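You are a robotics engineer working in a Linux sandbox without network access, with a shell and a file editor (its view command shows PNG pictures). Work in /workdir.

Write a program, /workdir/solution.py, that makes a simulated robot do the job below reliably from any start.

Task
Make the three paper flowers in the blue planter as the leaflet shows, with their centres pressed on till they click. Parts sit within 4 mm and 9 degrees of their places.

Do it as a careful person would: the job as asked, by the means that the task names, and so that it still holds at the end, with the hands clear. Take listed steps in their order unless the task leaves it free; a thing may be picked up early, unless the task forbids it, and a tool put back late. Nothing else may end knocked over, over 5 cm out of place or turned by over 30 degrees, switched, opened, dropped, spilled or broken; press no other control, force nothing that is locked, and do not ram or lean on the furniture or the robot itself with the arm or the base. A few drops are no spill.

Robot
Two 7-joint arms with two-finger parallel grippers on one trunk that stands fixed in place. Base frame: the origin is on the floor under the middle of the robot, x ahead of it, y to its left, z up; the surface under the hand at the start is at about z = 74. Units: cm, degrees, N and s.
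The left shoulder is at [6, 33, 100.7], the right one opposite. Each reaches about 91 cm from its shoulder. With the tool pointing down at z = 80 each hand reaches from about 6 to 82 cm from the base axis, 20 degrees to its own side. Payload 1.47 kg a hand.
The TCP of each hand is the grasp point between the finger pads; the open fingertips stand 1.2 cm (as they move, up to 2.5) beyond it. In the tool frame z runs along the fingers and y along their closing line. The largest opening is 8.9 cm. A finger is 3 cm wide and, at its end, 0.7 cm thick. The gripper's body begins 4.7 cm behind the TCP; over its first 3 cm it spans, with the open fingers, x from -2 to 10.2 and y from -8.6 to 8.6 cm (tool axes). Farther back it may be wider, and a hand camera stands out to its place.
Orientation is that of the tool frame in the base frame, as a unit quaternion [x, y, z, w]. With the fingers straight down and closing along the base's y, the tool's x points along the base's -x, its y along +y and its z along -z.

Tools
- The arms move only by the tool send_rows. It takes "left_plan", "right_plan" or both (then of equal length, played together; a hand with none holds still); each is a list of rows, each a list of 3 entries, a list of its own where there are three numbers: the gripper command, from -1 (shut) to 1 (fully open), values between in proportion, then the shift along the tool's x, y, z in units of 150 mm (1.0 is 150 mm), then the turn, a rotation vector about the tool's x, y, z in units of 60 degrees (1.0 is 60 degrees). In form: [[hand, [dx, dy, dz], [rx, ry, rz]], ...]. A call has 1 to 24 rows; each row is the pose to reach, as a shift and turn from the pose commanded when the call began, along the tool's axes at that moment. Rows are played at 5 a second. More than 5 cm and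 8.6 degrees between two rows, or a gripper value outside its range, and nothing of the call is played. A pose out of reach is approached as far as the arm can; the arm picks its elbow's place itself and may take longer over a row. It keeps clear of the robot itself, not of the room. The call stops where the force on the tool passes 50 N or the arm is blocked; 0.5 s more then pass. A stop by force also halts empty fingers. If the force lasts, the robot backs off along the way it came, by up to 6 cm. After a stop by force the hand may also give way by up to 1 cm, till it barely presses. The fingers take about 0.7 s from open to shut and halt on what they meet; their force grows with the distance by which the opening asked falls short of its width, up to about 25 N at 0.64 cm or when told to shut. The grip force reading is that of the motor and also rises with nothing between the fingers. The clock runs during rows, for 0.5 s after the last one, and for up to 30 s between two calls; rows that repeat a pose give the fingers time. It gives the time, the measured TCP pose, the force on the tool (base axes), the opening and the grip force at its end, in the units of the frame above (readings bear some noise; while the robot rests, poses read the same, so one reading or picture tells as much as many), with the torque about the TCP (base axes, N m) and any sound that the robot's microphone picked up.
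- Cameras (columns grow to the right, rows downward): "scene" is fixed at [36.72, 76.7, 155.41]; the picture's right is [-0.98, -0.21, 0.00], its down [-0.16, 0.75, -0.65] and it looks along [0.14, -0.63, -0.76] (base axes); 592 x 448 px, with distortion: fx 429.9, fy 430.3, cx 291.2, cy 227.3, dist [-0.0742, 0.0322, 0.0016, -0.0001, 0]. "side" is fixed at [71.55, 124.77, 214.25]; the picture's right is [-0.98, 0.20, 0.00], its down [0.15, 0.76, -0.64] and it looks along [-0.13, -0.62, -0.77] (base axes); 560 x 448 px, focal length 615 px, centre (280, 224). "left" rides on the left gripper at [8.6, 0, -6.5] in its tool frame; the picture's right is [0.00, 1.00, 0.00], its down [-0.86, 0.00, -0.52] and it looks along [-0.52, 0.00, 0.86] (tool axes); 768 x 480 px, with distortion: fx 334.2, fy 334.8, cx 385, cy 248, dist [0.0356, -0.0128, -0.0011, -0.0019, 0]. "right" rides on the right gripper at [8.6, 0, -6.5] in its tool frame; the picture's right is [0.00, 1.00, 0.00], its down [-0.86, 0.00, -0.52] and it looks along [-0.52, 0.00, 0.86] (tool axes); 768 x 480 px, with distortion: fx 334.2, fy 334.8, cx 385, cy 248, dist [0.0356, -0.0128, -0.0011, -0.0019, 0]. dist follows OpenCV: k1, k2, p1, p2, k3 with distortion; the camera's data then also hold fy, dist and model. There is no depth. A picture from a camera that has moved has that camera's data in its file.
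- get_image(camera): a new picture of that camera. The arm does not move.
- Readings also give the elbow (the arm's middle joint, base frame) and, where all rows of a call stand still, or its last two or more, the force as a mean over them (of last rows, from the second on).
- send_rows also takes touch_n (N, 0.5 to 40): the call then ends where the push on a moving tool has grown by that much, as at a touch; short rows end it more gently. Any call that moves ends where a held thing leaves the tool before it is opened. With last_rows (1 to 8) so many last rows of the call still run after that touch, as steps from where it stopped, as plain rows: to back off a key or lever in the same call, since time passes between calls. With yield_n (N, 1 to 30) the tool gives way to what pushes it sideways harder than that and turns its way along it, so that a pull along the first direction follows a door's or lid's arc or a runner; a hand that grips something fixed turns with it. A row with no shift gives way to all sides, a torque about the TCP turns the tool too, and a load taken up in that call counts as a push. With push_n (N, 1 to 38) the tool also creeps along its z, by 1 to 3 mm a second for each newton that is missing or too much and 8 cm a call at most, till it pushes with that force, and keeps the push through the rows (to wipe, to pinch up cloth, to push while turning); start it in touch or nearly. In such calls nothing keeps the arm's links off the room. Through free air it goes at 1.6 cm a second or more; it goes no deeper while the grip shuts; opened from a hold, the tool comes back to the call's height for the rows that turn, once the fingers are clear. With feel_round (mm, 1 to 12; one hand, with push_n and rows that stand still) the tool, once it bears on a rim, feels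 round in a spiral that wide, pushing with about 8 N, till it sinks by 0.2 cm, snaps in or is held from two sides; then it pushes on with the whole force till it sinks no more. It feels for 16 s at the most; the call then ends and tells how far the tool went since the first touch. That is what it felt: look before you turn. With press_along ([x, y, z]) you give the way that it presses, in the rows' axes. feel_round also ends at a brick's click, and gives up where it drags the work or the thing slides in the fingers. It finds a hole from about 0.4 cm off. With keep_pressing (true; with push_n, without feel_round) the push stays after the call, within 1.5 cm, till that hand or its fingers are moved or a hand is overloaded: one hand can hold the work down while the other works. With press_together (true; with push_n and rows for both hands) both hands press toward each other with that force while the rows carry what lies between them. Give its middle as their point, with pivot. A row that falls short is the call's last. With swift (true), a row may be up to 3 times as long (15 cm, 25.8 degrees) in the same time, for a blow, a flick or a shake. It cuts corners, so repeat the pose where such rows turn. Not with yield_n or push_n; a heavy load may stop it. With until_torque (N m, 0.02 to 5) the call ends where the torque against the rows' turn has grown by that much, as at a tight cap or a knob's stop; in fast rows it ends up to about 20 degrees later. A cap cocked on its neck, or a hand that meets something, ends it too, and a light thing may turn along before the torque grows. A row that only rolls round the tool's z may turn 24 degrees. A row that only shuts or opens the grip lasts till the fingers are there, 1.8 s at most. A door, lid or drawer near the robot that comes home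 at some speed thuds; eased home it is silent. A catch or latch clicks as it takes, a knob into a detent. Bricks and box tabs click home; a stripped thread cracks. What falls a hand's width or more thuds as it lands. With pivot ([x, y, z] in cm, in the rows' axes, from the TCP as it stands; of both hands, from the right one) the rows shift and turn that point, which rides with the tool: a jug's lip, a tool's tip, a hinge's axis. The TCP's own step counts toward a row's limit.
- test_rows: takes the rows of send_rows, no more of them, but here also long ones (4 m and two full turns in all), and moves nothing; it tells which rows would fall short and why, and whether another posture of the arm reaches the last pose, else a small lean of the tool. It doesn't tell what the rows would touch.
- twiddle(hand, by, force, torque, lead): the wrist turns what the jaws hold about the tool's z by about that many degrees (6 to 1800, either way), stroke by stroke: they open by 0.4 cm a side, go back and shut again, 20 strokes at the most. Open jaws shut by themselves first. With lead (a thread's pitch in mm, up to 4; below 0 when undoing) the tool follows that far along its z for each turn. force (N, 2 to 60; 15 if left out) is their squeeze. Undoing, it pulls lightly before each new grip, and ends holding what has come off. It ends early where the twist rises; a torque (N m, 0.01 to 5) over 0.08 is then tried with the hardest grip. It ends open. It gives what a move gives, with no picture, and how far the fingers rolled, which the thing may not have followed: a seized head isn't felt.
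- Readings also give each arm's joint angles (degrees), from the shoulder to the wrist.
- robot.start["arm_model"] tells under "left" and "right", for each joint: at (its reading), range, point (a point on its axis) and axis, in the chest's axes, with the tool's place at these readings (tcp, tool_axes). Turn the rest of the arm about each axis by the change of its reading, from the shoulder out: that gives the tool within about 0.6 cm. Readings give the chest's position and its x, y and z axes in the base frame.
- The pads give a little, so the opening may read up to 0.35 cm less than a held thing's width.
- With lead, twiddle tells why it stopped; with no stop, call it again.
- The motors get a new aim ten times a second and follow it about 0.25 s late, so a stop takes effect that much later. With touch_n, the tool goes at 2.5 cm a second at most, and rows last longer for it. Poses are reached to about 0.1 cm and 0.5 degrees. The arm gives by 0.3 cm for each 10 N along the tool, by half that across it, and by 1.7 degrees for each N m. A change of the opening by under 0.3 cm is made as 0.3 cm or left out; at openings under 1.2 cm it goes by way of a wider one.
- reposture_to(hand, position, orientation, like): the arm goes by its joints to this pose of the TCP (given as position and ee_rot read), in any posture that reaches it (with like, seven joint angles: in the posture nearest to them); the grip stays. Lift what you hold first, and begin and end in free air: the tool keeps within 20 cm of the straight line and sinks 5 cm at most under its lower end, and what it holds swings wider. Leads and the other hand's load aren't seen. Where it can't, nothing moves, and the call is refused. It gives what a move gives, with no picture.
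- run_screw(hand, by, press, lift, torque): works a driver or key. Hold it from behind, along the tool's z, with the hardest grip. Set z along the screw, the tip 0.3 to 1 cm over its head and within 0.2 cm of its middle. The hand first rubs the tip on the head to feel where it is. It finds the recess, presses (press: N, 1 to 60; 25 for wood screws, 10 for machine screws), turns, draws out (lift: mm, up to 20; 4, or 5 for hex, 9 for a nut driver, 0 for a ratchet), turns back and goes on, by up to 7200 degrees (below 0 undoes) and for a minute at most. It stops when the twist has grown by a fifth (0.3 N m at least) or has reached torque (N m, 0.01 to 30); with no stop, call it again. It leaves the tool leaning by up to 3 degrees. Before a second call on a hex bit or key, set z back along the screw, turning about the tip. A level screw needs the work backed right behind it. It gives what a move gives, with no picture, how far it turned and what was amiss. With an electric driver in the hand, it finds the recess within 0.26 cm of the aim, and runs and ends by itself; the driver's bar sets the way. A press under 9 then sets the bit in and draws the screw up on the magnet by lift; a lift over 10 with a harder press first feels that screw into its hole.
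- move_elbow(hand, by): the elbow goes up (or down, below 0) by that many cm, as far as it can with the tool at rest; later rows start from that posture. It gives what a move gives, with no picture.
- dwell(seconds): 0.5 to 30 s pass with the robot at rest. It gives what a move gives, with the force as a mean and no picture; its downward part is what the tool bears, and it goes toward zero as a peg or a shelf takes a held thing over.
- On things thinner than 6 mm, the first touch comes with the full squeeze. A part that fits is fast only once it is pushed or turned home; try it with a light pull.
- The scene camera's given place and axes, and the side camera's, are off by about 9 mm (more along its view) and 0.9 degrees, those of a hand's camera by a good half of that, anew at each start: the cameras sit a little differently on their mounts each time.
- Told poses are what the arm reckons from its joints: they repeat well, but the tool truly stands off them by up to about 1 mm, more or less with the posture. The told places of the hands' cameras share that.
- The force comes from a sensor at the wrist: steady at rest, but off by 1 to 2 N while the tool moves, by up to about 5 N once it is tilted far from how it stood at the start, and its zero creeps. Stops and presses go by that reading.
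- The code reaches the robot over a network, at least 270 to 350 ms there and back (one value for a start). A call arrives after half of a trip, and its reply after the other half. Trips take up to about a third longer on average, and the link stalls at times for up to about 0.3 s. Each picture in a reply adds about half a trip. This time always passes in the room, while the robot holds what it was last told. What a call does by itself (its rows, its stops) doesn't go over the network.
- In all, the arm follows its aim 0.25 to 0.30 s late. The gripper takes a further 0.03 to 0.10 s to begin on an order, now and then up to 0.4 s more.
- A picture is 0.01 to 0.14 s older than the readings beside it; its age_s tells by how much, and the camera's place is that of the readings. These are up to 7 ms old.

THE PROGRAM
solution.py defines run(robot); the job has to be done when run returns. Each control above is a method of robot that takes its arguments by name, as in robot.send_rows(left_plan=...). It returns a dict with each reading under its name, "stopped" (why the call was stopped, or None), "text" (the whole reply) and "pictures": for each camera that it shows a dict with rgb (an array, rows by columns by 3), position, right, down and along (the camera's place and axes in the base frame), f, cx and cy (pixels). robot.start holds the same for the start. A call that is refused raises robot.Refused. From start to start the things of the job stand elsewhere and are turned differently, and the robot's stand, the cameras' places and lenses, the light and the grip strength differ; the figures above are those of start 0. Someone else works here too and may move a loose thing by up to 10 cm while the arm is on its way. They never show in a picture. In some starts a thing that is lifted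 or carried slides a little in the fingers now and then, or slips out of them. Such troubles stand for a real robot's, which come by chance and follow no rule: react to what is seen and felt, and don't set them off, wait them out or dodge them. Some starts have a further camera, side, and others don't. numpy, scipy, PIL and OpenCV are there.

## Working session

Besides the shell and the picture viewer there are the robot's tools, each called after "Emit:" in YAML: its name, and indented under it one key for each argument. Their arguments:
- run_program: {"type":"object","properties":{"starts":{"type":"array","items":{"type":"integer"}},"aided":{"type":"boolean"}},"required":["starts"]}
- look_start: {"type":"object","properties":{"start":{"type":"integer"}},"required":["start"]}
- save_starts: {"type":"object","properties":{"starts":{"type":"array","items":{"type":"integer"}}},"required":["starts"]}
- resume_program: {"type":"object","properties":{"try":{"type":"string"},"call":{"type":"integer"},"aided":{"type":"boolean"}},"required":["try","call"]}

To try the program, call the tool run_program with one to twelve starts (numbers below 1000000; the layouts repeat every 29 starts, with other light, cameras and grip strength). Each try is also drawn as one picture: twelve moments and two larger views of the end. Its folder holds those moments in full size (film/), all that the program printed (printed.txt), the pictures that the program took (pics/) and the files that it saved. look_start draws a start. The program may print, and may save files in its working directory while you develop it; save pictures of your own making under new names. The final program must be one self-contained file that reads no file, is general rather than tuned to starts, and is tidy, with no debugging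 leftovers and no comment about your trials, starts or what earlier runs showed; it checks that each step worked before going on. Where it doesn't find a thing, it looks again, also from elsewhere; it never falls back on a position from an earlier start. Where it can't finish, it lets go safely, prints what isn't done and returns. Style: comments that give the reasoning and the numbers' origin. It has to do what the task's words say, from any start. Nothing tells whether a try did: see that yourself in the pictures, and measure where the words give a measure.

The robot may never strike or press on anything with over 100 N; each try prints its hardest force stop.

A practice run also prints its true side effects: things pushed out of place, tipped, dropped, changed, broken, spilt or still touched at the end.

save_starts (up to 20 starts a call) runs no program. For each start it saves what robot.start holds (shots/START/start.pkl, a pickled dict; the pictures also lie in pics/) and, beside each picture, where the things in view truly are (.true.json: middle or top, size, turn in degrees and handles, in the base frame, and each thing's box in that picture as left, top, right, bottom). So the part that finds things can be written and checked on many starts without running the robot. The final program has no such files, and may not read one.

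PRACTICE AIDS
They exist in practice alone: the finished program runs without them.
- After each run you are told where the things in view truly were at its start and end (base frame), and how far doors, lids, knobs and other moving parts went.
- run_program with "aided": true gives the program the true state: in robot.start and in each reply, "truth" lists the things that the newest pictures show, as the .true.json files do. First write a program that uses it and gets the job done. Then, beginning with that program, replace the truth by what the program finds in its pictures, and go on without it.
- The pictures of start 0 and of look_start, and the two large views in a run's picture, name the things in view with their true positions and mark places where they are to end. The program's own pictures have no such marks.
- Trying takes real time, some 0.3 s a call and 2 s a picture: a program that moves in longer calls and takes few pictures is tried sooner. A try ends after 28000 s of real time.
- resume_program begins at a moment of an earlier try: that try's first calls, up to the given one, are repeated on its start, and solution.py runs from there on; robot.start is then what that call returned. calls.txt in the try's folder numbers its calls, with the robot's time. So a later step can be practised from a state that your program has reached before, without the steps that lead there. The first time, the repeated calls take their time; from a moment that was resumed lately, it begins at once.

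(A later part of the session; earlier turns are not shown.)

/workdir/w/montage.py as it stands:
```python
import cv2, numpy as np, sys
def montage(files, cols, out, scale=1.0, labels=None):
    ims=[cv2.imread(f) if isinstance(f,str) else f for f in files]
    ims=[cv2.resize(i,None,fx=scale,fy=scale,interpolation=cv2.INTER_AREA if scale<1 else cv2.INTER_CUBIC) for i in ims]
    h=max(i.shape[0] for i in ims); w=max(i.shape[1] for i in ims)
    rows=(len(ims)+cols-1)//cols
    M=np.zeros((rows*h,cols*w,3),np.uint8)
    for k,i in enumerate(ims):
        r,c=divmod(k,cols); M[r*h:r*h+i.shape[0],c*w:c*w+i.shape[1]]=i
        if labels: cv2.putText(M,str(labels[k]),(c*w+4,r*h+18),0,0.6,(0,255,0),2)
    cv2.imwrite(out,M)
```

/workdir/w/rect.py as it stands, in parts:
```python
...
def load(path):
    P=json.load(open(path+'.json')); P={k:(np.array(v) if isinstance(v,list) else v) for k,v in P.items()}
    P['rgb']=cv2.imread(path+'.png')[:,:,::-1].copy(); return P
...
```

View /workdir/start0/pics/000_scene.png

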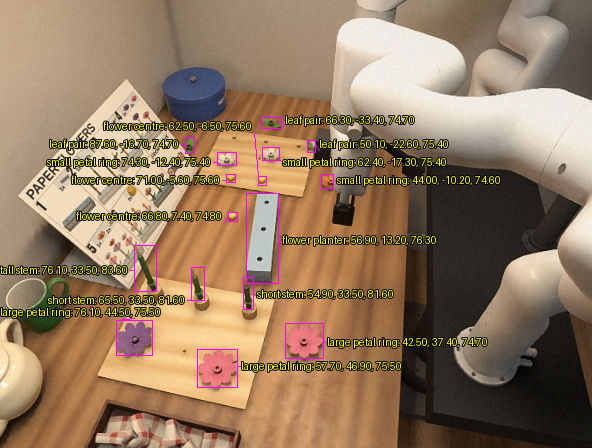

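View /workdir/start0/pics/000_right.png

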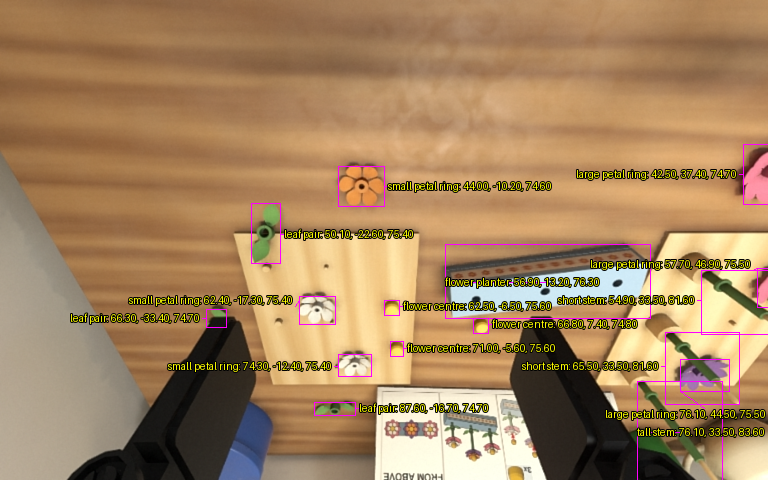

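```bash
cd /workdir/w; cat > v1.py <<'E'
import pickle,cv2,sys
from montage import montage
L=pickle.load(open(sys.argv[1],'rb'))
print([(i,e['tag'],e['cam']) for i,e in enumerate(L)])
idx=[int(a) for a in sys.argv[4:]]
montage([L[i]['P']['rgb'][:,:,::-1].copy() for i in idx],int(sys.argv[2]),'m0.png',float(sys.argv[3]),[f"{i} {L[i]['tag']}" for i in idx])
E
python v1.py ../runs/011_start3/log.pkl 2 1.0 0 1 2 3 4 5
```

```text
[(0, '', 'scene'), (1, '', 'right'), (2, 'pre tall stem', 'left'), (3, 'held tall stem', 'left'), (4, 'placed tall stem', 'left'), (5, 'after tall stem', 'left'), (6, 'pre leaf pair', 'right'), (7, 'held leaf pair', 'right'), (8, 'placed leaf pair', 'right'), (9, 'after leaf pair', 'right'), (10, 'pre large petal ring', 'left'), (11, 'held large petal ring', 'left'), (12, 'placed large petal ring', 'left'), (13, 'after large petal ring', 'left'), (14, 'pre small petal ring', 'right'), (15, 'held small petal ring', 'right'), (16, 'placed small petal ring', 'right'), (17, 'after small petal ring', 'right'), (18, 'pre flower centre', 'right'), (19, 'held flower centre', 'right'), (20, 'end', 'right')]
```

View /workdir/w/m0.png

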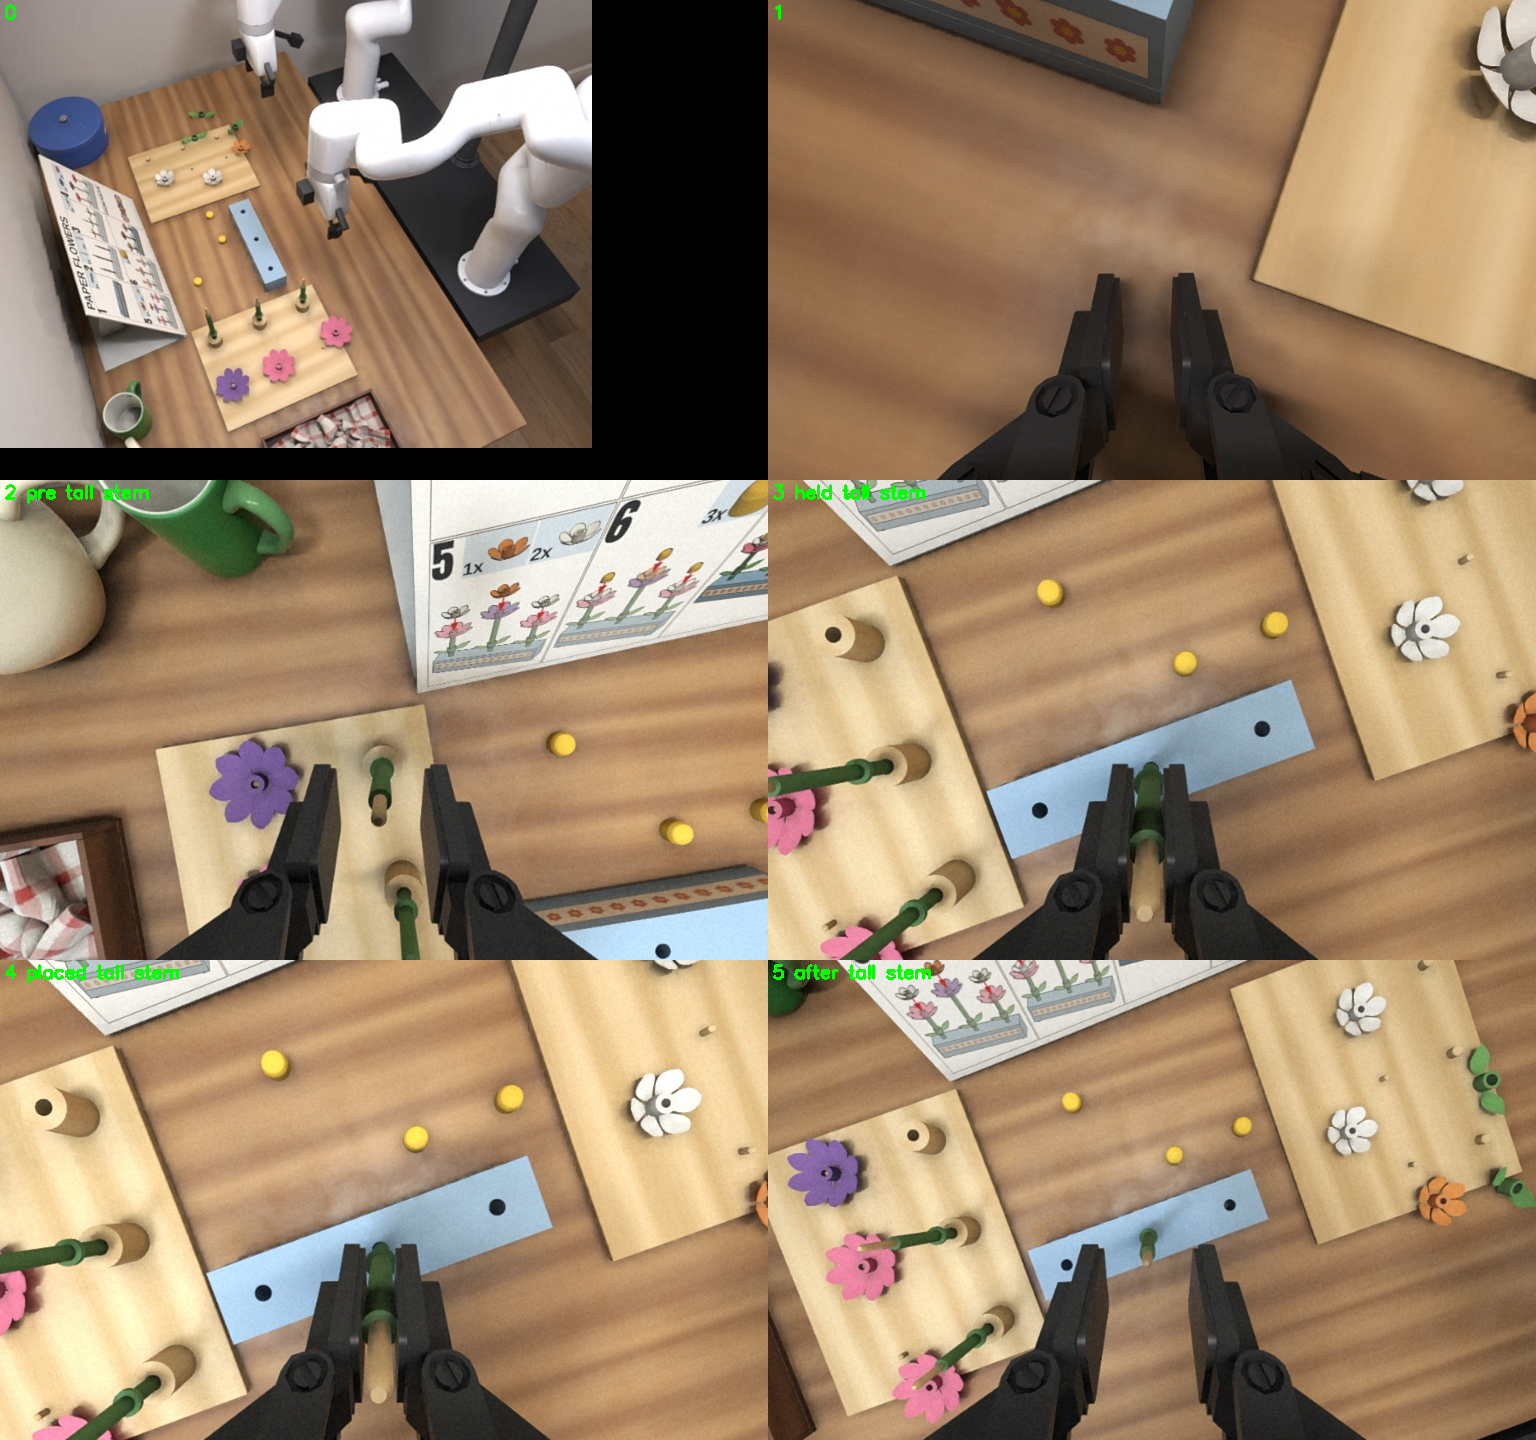

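```bash
cd /workdir/w; python v1.py ../runs/011_start3/log.pkl 3 0.8 6 7 8 9 10 11 12 13 14 15 16 17 >/dev/null; cp m0.png m1.png;  python v1.py ../runs/012_start3/log.pkl 3 0.8 1 2 3 4 5 6
```

```text
[(0, '', 'scene'), (1, 'pre flower centre', 'right'), (2, 'held flower centre', 'right'), (3, 'placed flower centre', 'right'), (4, 'after flower centre', 'right'), (5, '', 'right'), (6, '', 'right'), (7, '', 'right'), (8, '', 'right'), (9, '', 'right'), (10, '', 'right'), (11, 'end', 'right')]
```

View /workdir/w/m1.png

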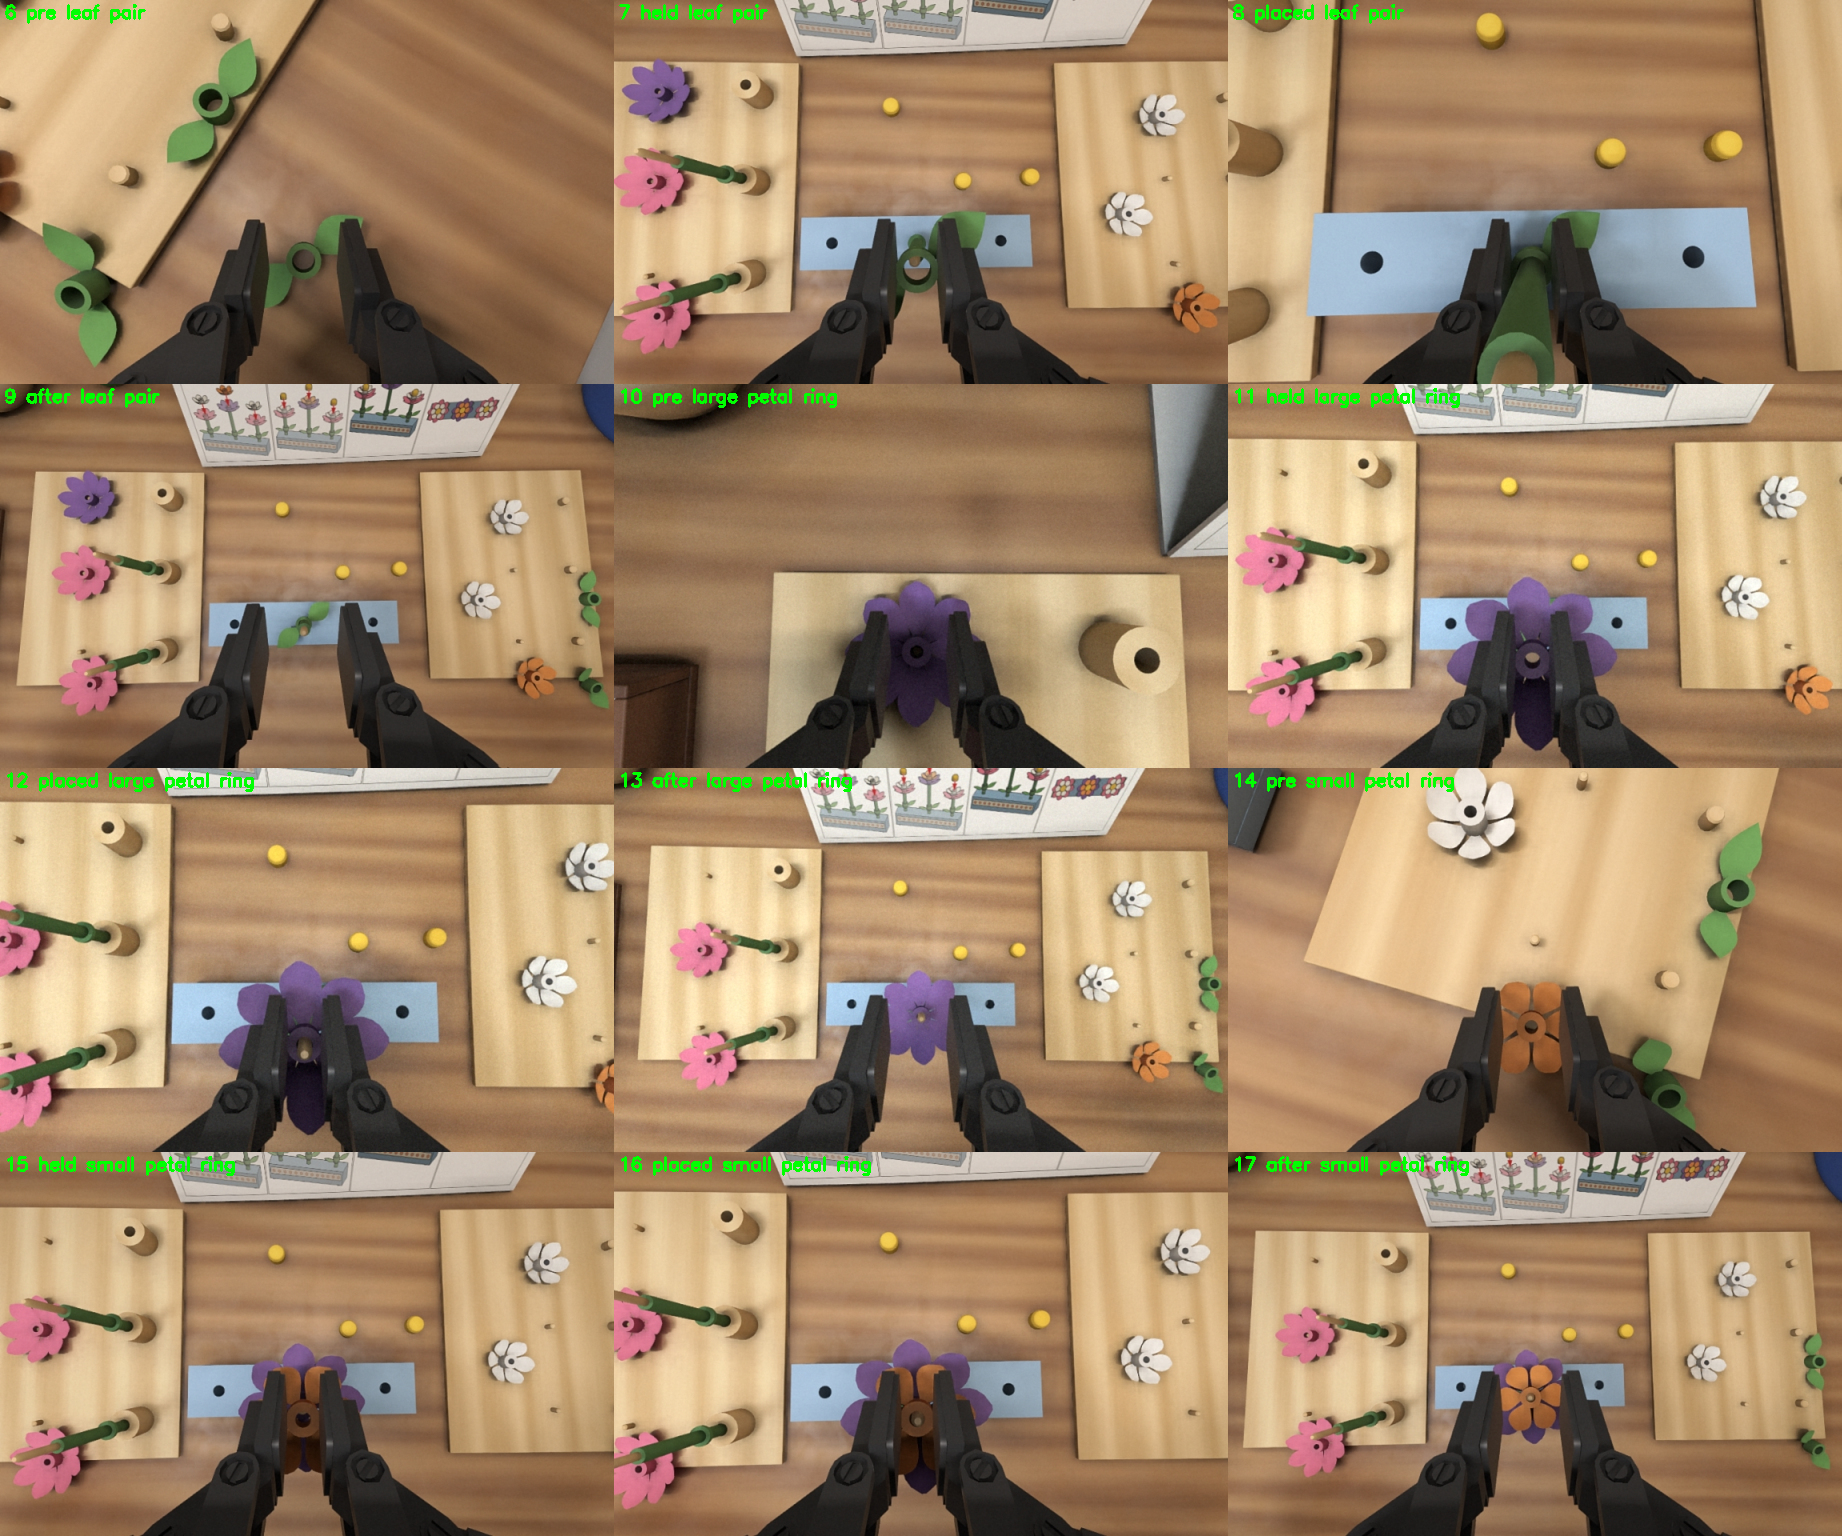

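View /workdir/w/m0.png

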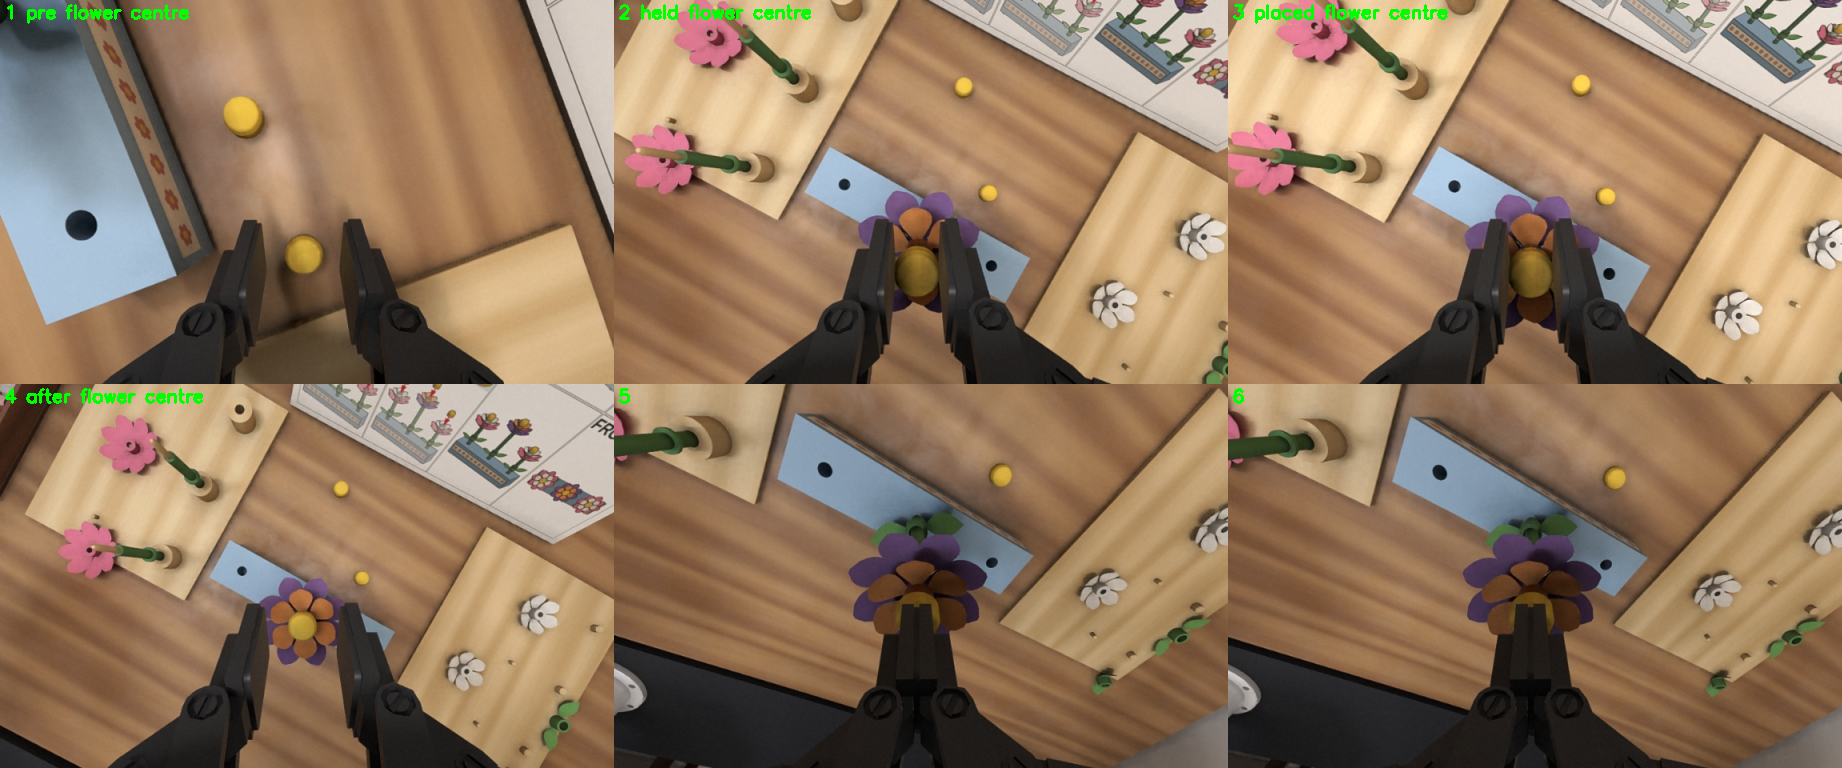

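```bash
cd /workdir; df -h . | tail -1; du -sh runs shots; python - <<'E'
import pickle,numpy as np
for s in (0,1,3,8,11,20,24):
    st=pickle.load(open(f'shots/{s}/start.pkl','rb'))
    print(s,st['left_position'],st['right_position'],st['left_joint angles'],st['right_joint angles'],list(st['pictures']))
print({k:type(v).__name__ for k,v in st.items()})
print({k:(v if k!='rgb' else v.shape) for k,v in st['pictures']['left'].items()})
print(st['arm_model']['right'])
E
ls runs/012_start3 runs/012_start3/pics | head -40; head -12 runs/012_start3/calls.txt | cut -c1-260
```

```text
/dev/vda        252G  1.8G   80G   3% /
225M	runs
155M	shots
0 [38.4, 25.86, 105.71] [38.42, -7.54, 106.13] [67.0, -40.3, -38.9, 127.8, -24.0, 86.1, -142.8] [42.8, -13.1, -4.2, 115.1, -1.0, 78.0, -141.1] ['scene', 'right', 'left', 'side']
1 [41.82, 19.78, 104.31] [42.18, -19.08, 107.45] [38.5, -19.7, -15.6, 123.4, -5.3, 75.6, -154.8] [81.8, -29.1, -47.0, 116.4, -21.0, 84.8, -139.3] ['scene', 'right', 'left', 'side']
3 [42.78, 17.55, 100.18] [40.88, -21.74, 102.74] [38.8, -15.2, -14.5, 126.4, -4.0, 68.5, -153.7] [78.9, -35.9, -47.5, 127.1, -26.2, 80.0, -137.8] ['scene', 'right', 'left', 'side']
8 [43.46, 16.03, 105.62] [40.76, -21.78, 105.16] [39.9, -13.6, -13.7, 116.1, -3.3, 77.1, -152.7] [78.3, -35.4, -45.5, 123.6, -24.7, 83.6, -138.6] ['scene', 'right', 'left', 'side']
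11 [38.94, 4.21, 107.01] [35.6, -29.52, 109.66] [37.0, -8.1, 3.9, 108.8, 0.6, 79.3, -139.2] [73.6, -52.2, -38.3, 124.1, -29.7, 99.9, -137.8] ['scene', 'right', 'left', 'side']
20 [34.33, 61.26, 108.53] [37.61, -10.91, 107.27] [-54.1, -15.2, 7.8, 113.1, 2.0, 82.0, 133.2] [55.0, -19.1, -16.8, 117.9, -5.5, 80.4, -140.0] ['scene', 'right', 'left', 'side']
24 [45.41, 9.03, 103.0] [39.08, -24.8, 108.59] [28.7, -3.5, 2.6, 110.5, 0.1, 72.9, -148.7] [75.6, -40.9, -41.7, 121.2, -25.9, 91.4, -139.1] ['scene', 'right', 'left', 'side']
{'stopped': 'NoneType', 'text': 'str', 'clock': 'float', 'left_position': 'list', 'left_ee_rot': 'list', 'left_force': 'list', 'left_torque': 'list', 'left_finger_gap': 'float', 'left_grasp_force': 'float', 'left_joint angles': 'list', 'left_elbow': 'list', 'right_position': 'list', 'right_ee_rot': 'list', 'right_force': 'list', 'right_torque': 'list', 'right_finger_gap': 'float', 'right_grasp_force': 'float', 'right_joint angles': 'list', 'right_elbow': 'list', 'chest position': 'list', 'chest axes': 'list', 'pictures': 'dict', 'arm_model': 'dict'}
{'position': array([ 36.7 ,   8.93, 109.46]), 'right': array([-1.4e-03,  1.0e+00,  1.0e-04]), 'down': array([0.8539, 0.0011, 0.5203]), 'along': array([ 5.203e-01,  8.000e-04, -8.539e-01]), 'f': 334.2, 'cx': 385.0, 'cy': 248.0, 'fy': 334.8, 'dist': array([ 0.0356, -0.0128, -0.0011, -0.0019,  0.    ]), 'model': 'radial', 'age_s': 0.025, 'rgb': (480, 768, 3)}
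{'at': [75.63, -40.87, -41.7, 121.23, -25.85, 91.42, -139.08], 'range': [[-175.0, 175.0], [-116.0, 118.0], [-175.0, 175.0], [-3.0, 181.0], [-175.0, 175.0], [-95.0, 178.0], [-175.0, 175.0]], 'point': [[6.0, -33.0, 0.0], [6.0, -33.0, 0.0], [1.24, -51.57, 22.16], [5.36, -49.57, 24.72], [33.3, -29.79, 32.58], [33.3, -29.79, 32.58], [39.05, -24.81, 22.88]], 'axis': [[0.0, 0.0, 1.0], [-0.9687, 0.2482, 0.0], [-0.1624, -0.6339, 0.7562], [-0.5985, 0.6726, 0.4353], [0.755, 0.6552, 0.0257], [-0.6554, 0.7553, -0.0007], [0.0012, 0.0001, -1.0]], 'slides': [False, False, False, False, False, False, False], 'tcp': [39.07, -24.81, 7.9], 'tool_axes': [[-1.0, -0.0004, -0.0012], [-0.0004, 1.0, 0.0001], [0.0012, 0.0001, -1.0]]}
runs/012_start3:
calls.txt
film
film.png
log.pkl
pics
printed.txt
solution.py

runs/012_start3/pics:
110_scene.json
110_scene.png
114_right.json
114_right.png
124_right.json
124_right.png
127_right.json
127_right.png
130_right.json
130_right.png
136_right.json
136_right.png
139_right.json
139_right.png
141_right.json
141_right.png
143_right.json
143_right.png
145_right.json
145_right.png
148_right.json
148_right.png
150_right.json
150_right.png
1 0.2 s get_image
2 4.9 s reposture_to
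3 6.7 s send_rows
4 8.7 s send_rows
5 11.1 s send_rows
6 11.6 s get_image
7 13.8 s send_rows
8 18.3 s reposture_to
9 22.4 s reposture_to
10 24.1 s send_rows
11 25.6 s send_rows
12 26.0 s get_image
```

```bash
cd /workdir/w; python v1.py ../runs/009_start3/log.pkl 4 0.6 0 1 2 3 5 6 7 8 9 10 12 13 15 16 17 19 >/dev/null
```

```text
(no output)
```

View /workdir/w/m0.png

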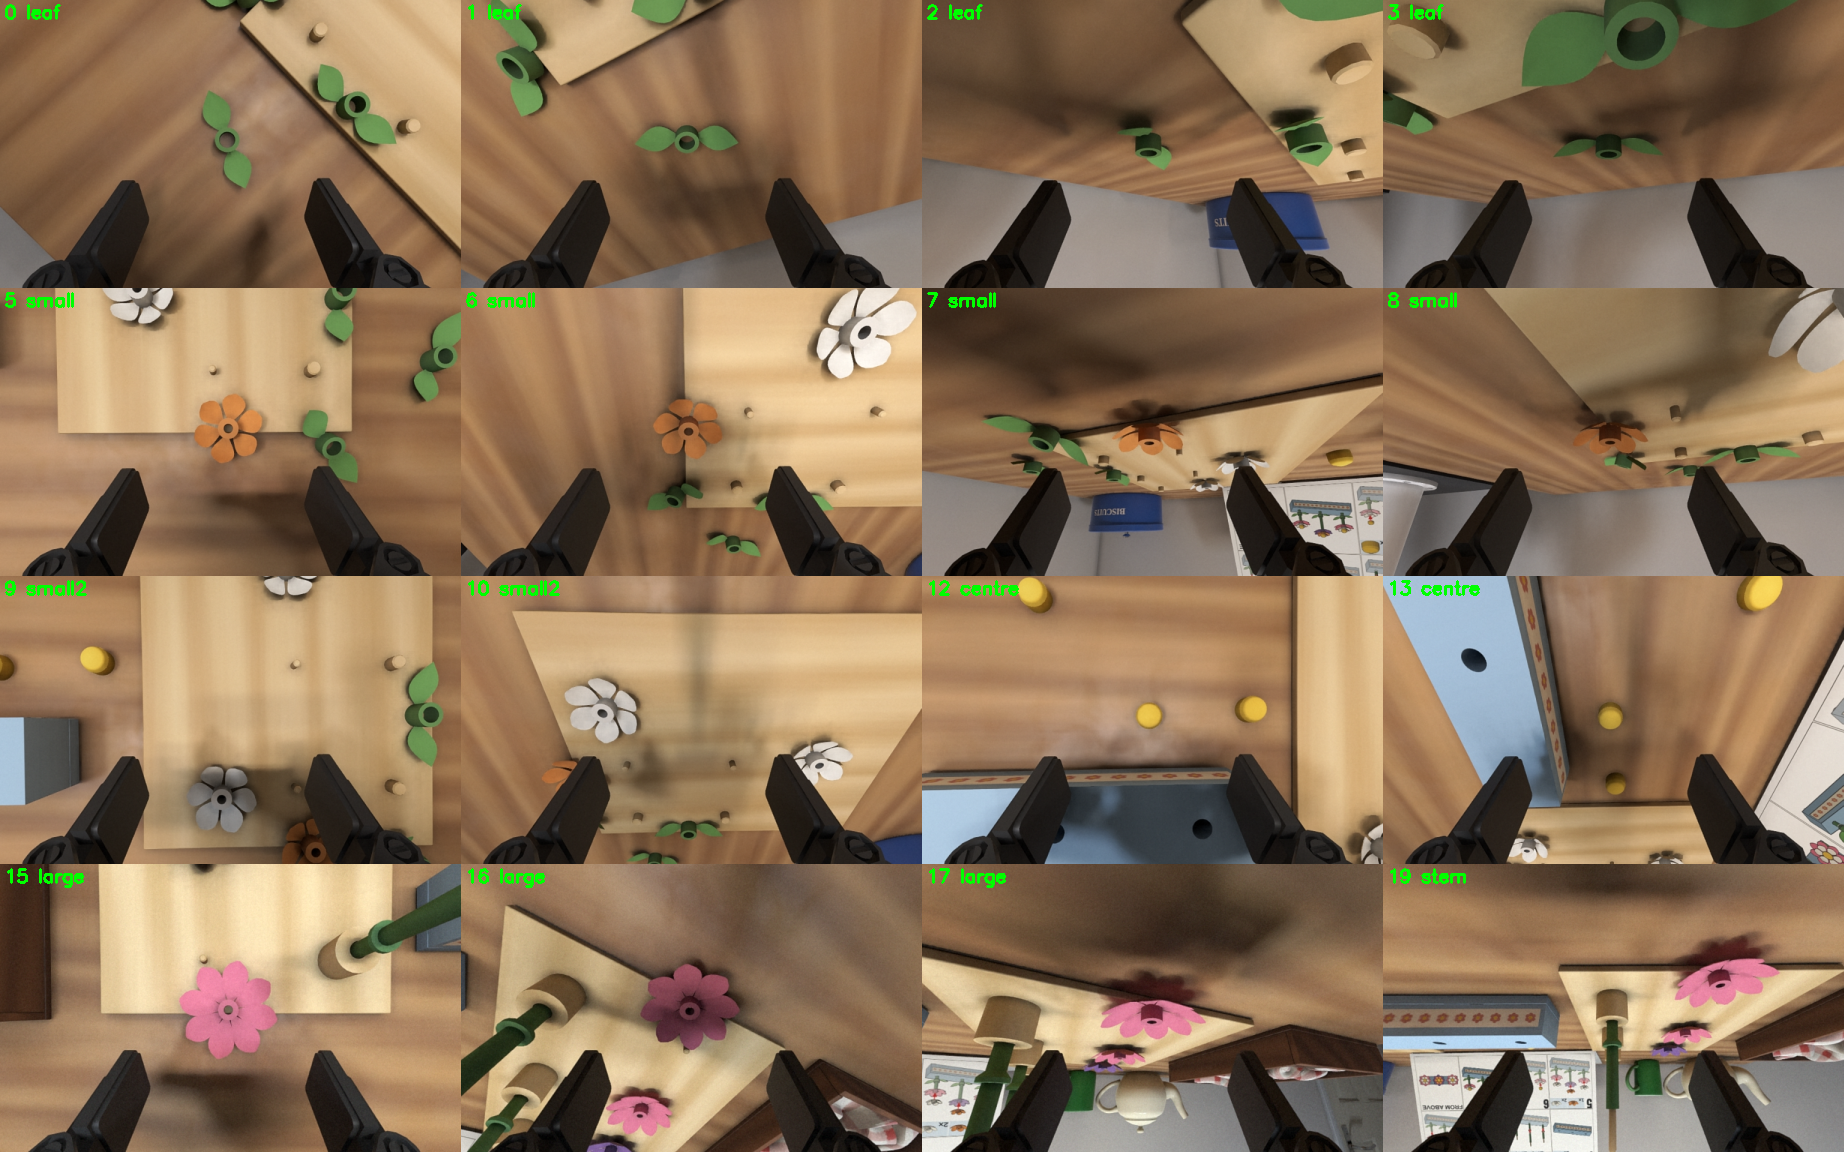

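```bash
mkdir -p /workdir/w/src; cd /workdir/w; cat > src/a_base.py <<'E'
"""Make three paper flowers in the blue planter.

The hand cameras are calibrated on the planter's holes. Parts are found by colour and
located by fitting their outlines to several pictures. Each is taken by its hub with the
corners of the finger pads, the hand leaning so that its camera looks down the hub, and is
lowered on to its stem by sight and touch. Every step is checked before the next.

Units are cm, degrees and N. A pose is a 4x4 matrix in the base frame.
"""
import itertools

import cv2
import numpy as np
from scipy import ndimage
from scipy.optimize import least_squares
from scipy.spatial.transform import Rotation


class Trouble(Exception):
    """A step went wrong, or cannot be done from the present state."""


# ---------------------------------------------------------------- geometry

UP = np.array([0.0, 0.0, 1.0])
norm = np.linalg.norm


def rotation(vector):
    return cv2.Rodrigues(np.radians(np.asarray(vector, float)))[0]


def turn_of(matrix):
    return np.degrees(Rotation.from_matrix(matrix[:3, :3]).as_rotvec())


def frame(point=(0, 0, 0), axes=None):
    pose = np.eye(4)
    pose[:3, 3] = point
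    if axes is not None:
        pose[:3, :3] = axes
    return pose


def inverse(pose):
    return frame(-pose[:3, 3] @ pose[:3, :3], pose[:3, :3].T)


def apply(pose, points):
    return np.asarray(points, float) @ pose[:3, :3].T + pose[:3, 3]


def shifted(pose, vector):
    return frame(pose[:3, 3] + vector, pose[:3, :3])


def spin(angle):
    return frame(axes=rotation(UP * angle))


def heading(vector):
    return np.degrees(np.arctan2(vector[1], vector[0]))


def angle_between(a, b):
    return np.degrees(np.arctan2(norm(np.cross(a, b)), np.dot(a, b)))


def wrap(angle, period=360.0):
    return (angle + period / 2) % period - period / 2


def tipped(axis):
    """The shortest rotation that takes z to this axis."""
    about = np.cross(UP, axis)
    about = about / norm(about) if norm(about) > 1e-6 else np.array([1.0, 0, 0])
    return rotation(about * angle_between(UP, axis))


def leaning(yaw, pitch):
    """Tool axes. At pitch 0 the fingers point down; at yaw 0 the camera is on the robot's side.
    A pitch below 0 leans the hand away from the camera, which then rides over the fingertips."""
    return rotation([0, 0, yaw]) @ rotation([0, 180 - pitch, 0])


def between(start, end, part):
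    turn = turn_of(inverse(start) @ end)
    return frame(start[:3, 3] * (1 - part) + end[:3, 3] * part, start[:3, :3] @ rotation(turn * part))


def circle(radius, z, count=20):
    angles = np.arange(count) * 2 * np.pi / count
    return np.column_stack([radius * np.cos(angles), radius * np.sin(angles), np.full(count, z)])


def lathe(*profile):
    """Points of a round solid, from (radius, height) pairs."""
    return np.vstack([circle(radius, z) for radius, z in profile])


def grid(*ranges):
    return np.stack(np.meshgrid(*ranges, indexing="ij"), -1)


def corners(low, high):
    return grid(*zip(low, high)).reshape(-1, 3).astype(float)


E
cat > src/d_arm.py <<'E'
# ---------------------------------------------------------------- arms

FULL_GAP = 8.9
WRIST_BEHIND = 24.7   # from the TCP back to the sixth joint, by the arm model
REACH = 63.5          # shoulder to wrist: 64.9 at full stretch, where the arm moves badly


class Arm:
    """One arm with its gripper and camera. Poses are where the camera says that the tool is."""

    def __init__(self, robot, name, readings):
        self.robot, self.name, self.readings = robot, name, readings
        self.side = 1 if name == "left" else -1
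        model = robot.start["arm_model"][name]
        chest = frame(readings["chest position"], np.array(readings["chest axes"]).T)
        self.zero = np.array(model["at"])
        self.limits = np.array(model["range"]) + [6, -6]
        self.pivots = apply(chest, model["point"])
        self.axes = np.array(model["axis"]) @ chest[:3, :3].T
        self.axes /= norm(self.axes, axis=1, keepdims=True)
        self.tool = chest @ frame(model["tcp"], Rotation.from_matrix(np.array(model["tool_axes"]).T).as_matrix())
        self.shoulder = self.pivots[0]
        self.mount = np.eye(4)        # the camera's true seat, seen from its told one
        self.offset = np.zeros(3)     # takes this arm's measurements into the frame of both
        self.error = np.eye(4)        # the tool by the camera less the tool by the joints, up to 2.5 mm
        self.table_colour = None
        self.opening = self.gap
        self.load = None              # the thing in the fingers
        self.hold = None              # its pose in the tool frame

    @property
    def joints(self):
        return np.array(self.readings[self.name + "_joint angles"], float)

    @property
    def gap(self):
        return float(self.readings[self.name + "_finger_gap"])

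    @property
    def force(self):
        return np.array(self.readings[self.name + "_force"], float)

    @property
    def told(self):
        axes = Rotation.from_quat(self.readings[self.name + "_ee_rot"]).as_matrix()
        return frame(self.readings[self.name + "_position"], axes)

    @property
    def pose(self):
        told = self.told
        return frame(told[:3, 3] + self.error[:3, 3], told[:3, :3] @ self.error[:3, :3])

    def forward(self, joints):
        """The tool's pose, and each joint's point and axis."""
        axes, point = np.eye(3), np.zeros(3)
        pivots, hinges = np.empty((7, 3)), np.empty((7, 3))
        for i, turn in enumerate(self.axes * (joints - self.zero)[:, None]):
            pivots[i], hinges[i] = axes @ self.pivots[i] + point, axes @ self.axes[i]
            axes = axes @ rotation(turn)
            point = pivots[i] - axes @ self.pivots[i]
        return frame(point, axes) @ self.tool, pivots, hinges

    def solve(self, pose):
        """Joint angles for a pose, or None. The third joint stays at zero: the elbow then
        stands over the line from shoulder to wrist and never swings out into the room."""
        wrist = pose[:3, 3] - WRIST_BEHIND * pose[:3, 2] - self.shoulder
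        if norm(wrist) > REACH + 8:   # the sixth joint lies 7.6 beside the tool's axis
            return None
        joints = np.array([-self.side * heading(wrist), 15, 0, 85, 0, 70, 0])
        now, _, hinges = self.forward(joints)
        rest = now[:3, :3].T @ pose[:3, :3]
        roll = heading([rest[0, 0] + rest[1, 1], rest[1, 0] - rest[0, 1]])
        joints[6] = roll * np.sign(hinges[6] @ now[:3, 2])
        free = [0, 1, 3, 4, 5, 6]
        for _ in range(25):
            now, pivots, hinges = self.forward(joints)
            miss = np.r_[pose[:3, 3] - now[:3, 3], 20 * np.radians(turn_of(pose[:3, :3] @ now[:3, :3].T))]
            if np.abs(miss).max() < 0.05:
                joints[6] = wrap(joints[6])
                inside = np.all((joints > self.limits[:, 0]) & (joints < self.limits[:, 1]))
                return joints if inside and norm(pivots[5] - self.shoulder) < REACH else None
            jacobian = np.vstack([np.cross(hinges, now[:3, 3] - pivots).T, 20 * hinges.T])[:, free]
            step = np.degrees(np.linalg.solve(jacobian.T @ jacobian + 0.3 * np.eye(6), jacobian.T @ miss))
            joints[free] += step * min(1, 20 / np.abs(step).max())
            joints[3] = max(joints[3], 12)
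        return None

    def call(self, control, **arguments):
        try:
            reply = getattr(self.robot, control)(**arguments)
        except self.robot.Refused as refusal:
            raise Trouble(f"{control} was refused: {refusal}") from None
        self.readings.update(reply)
        if self.load:
            self.load.pose = self.pose @ self.hold
        return reply

    def send(self, poses, **options):
        back = inverse(self.pose)
        command = float(np.clip(2 * self.opening / FULL_GAP - 1, -1, 1))
        rows = [[command, ((back @ pose)[:3, 3] / 15).tolist(), (turn_of(back @ pose) / 60).tolist()] for pose in poses]
        return self.call("send_rows", **{self.name + "_plan": rows}, **options)

    def line(self, goal, step=2.5, **options):
        """Go straight to a pose; the reply says whether something stopped the tool."""
        while True:
            start = self.pose
            way = inverse(start) @ goal
            count = int(max(norm(way[:3, 3]) / step, norm(turn_of(way)) / 6)) + 1
            reply = self.send([between(start, goal, (i + 1) / count) for i in range(min(count, 24))], **options)
            if count <= 24 or reply["stopped"]:
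                return reply

    def move(self, goal, step=2.5):
        """Go straight to a pose through what should be free air."""
        reply = self.line(goal, step)
        if reply["stopped"] or norm(self.pose[:3, 3] - goal[:3, 3]) > 1:
            raise Trouble(f"the {self.name} arm fell short: {reply['stopped']}")

    def swing(self, goal, joints):
        """Go by the joints. Long runs of rows would let the elbow drift."""
        axes = Rotation.from_matrix(goal[:3, :3] @ self.error[:3, :3].T)
        reply = self.call("reposture_to", hand=self.name, position=(goal[:3, 3] - self.error[:3, 3]).tolist(),
                          orientation=axes.as_quat().tolist(), like=joints.tolist())
        if reply["stopped"]:
            raise Trouble(f"the {self.name} arm was stopped: {reply['stopped']}")

    def grip(self, opening):
        self.opening = opening
        return self.send([self.pose] * 2)

    def look(self):
        view = View(self.call("get_image", camera=self.name)["pictures"][self.name], self)
        self.trust(view)
        return view

    def trust(self, view):
        """The camera's place agrees with the pictures better than the told pose of the tool does."""
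        told, seen = self.told, view.tool
        self.error = frame(seen[:3, 3] - told[:3, 3], told[:3, :3].T @ seen[:3, :3])
        if self.load:
            self.load.pose = seen @ self.hold


E
cat > t_ik.py <<'E'
import pickle,time,types
exec(open('src/a_base.py').read()+open('src/d_arm.py').read())
np.set_printoptions(precision=1,suppress=True,linewidth=150)
st=pickle.load(open('../shots/3/start.pkl','rb')); rb=types.SimpleNamespace(start=st)
for n in('left','right'):
    a=Arm(rb,n,dict(st)); s=a.side
    for p,yaw,pit in [((30,35*s,102),180,-10),((32,35*s,102),180,0),((45,33*s,101),180,-35),((45,12*s,101),None,-35),((70,12*s,101),None,-40),((70,33*s,101),None,-40),((55,0,92),None,-35),((55,0,82),None,-35),((40,0,76),None,-35),((40,30*s,76),None,-35),((36,33*s,76),None,-35),((76,40*s,76),None,-35),((92,26*s,76),None,-50),((87,30*s,76),None,-40)]:
        az=heading(np.array(p)-a.shoulder); y=az+180 if yaw is None else yaw
        t=time.time(); q=a.solve(frame(p,leaning(y,pit))); t=time.time()-t
        print(n,p,round(y),pit,q,None if q is None else norm(a.forward(q)[1][5]-a.shoulder).round(1),round(t*1000,1))
E
python t_ik.py
```

```text
left (30, 35, 102) 180 -10 [ -5.7 -59.1   0.  154.1   1.   75.   -5.9] 27.2 8.1
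left (32, 35, 102) 180 0 [ -4.4 -44.1   0.  144.7   0.   79.3  -4.4] 31.9 1.7
left (45, 33, 101) 180 -35 [ -0.  -40.9   0.  159.2   0.   26.6  -0.1] 24.6 1.5
left (45, 12, 101) 152 -35 [ 28.3 -27.7   0.  150.9   0.   21.9  -0. ] 28.9 1.4
left (70, 12, 101) 162 -40 [ 18.2  15.5   0.  108.2   0.   16.3  -0. ] 47.9 1.2
left (70, 33, 101) 180 -40 [  0.    9.5   0.  116.3   0.   14.2  -0. ] 44.7 1.2
left (55, 0, 92) 146 -35 [ 34.   10.2   0.  128.8   0.    6.   -0. ] 39.3 1.2
left (55, 0, 82) 146 -35 [ 33.9  24.2   0.  130.   -0.   -9.2   0. ] 38.8 1.3
left (40, 0, 76) 136 -35 [ 44.1  23.8   0.  151.8  -0.  -30.5   0. ] 28.4 1.8
left (40, 30, 76) 175 -35 None None 1.9
left (36, 33, 76) 180 -35 None None 2.1
left (76, 40, 76) 186 -35 [ -5.7  47.4   0.  100.3   0.   -2.7  -0. ] 50.7 1.3
left (92, 26, 76) 175 -50 None None 1.8
left (87, 30, 76) 178 -40 [ 2.1 66.5  0.  66.2  0.   7.3 -0. ] 60.3 1.5
right (30, -35, 102) 180 -10 [ -5.7 -59.2   0.  154.1   1.   75.1  -5.9] 27.2 1.6
right (32, -35, 102) 180 0 [ -4.4 -44.1   0.  144.8   0.   79.3  -4.4] 31.9 1.3
right (45, -33, 101) 180 -35 [ -0.  -40.9   0.  159.3   0.   26.7  -0. ] 24.6 1.4
right (45, -12, 101) 208 -35 [ 28.3 -27.8   0.  150.9   0.   21.9  -0. ] 28.9 1.4
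right (70, -12, 101) 198 -40 [ 18.1  15.4   0.  108.2   0.   16.3  -0. ] 47.9 1.1
right (70, -33, 101) 180 -40 [ -0.    9.4   0.  116.3   0.   14.2  -0. ] 44.7 1.2
right (55, 0, 92) 214 -35 [ 33.9  10.2   0.  128.9   0.    6.   -0. ] 39.3 1.2
right (55, 0, 82) 214 -35 [ 33.9  24.2   0.  130.   -0.1  -9.2   0. ] 38.8 1.3
right (40, 0, 76) 224 -35 [ 44.1  23.8   0.  151.8  -0.  -30.5  -0. ] 28.4 1.8
right (40, -30, 76) 185 -35 None None 1.9
right (36, -33, 76) 180 -35 None None 2.3
right (76, -40, 76) 174 -35 [ -5.7  47.3   0.  100.4   0.   -2.7  -0. ] 50.7 1.4
right (92, -26, 76) 185 -50 None None 1.8
right (87, -30, 76) 182 -40 [ 2.1 66.5  0.  66.3  0.   7.2 -0. ] 60.3 1.6
```

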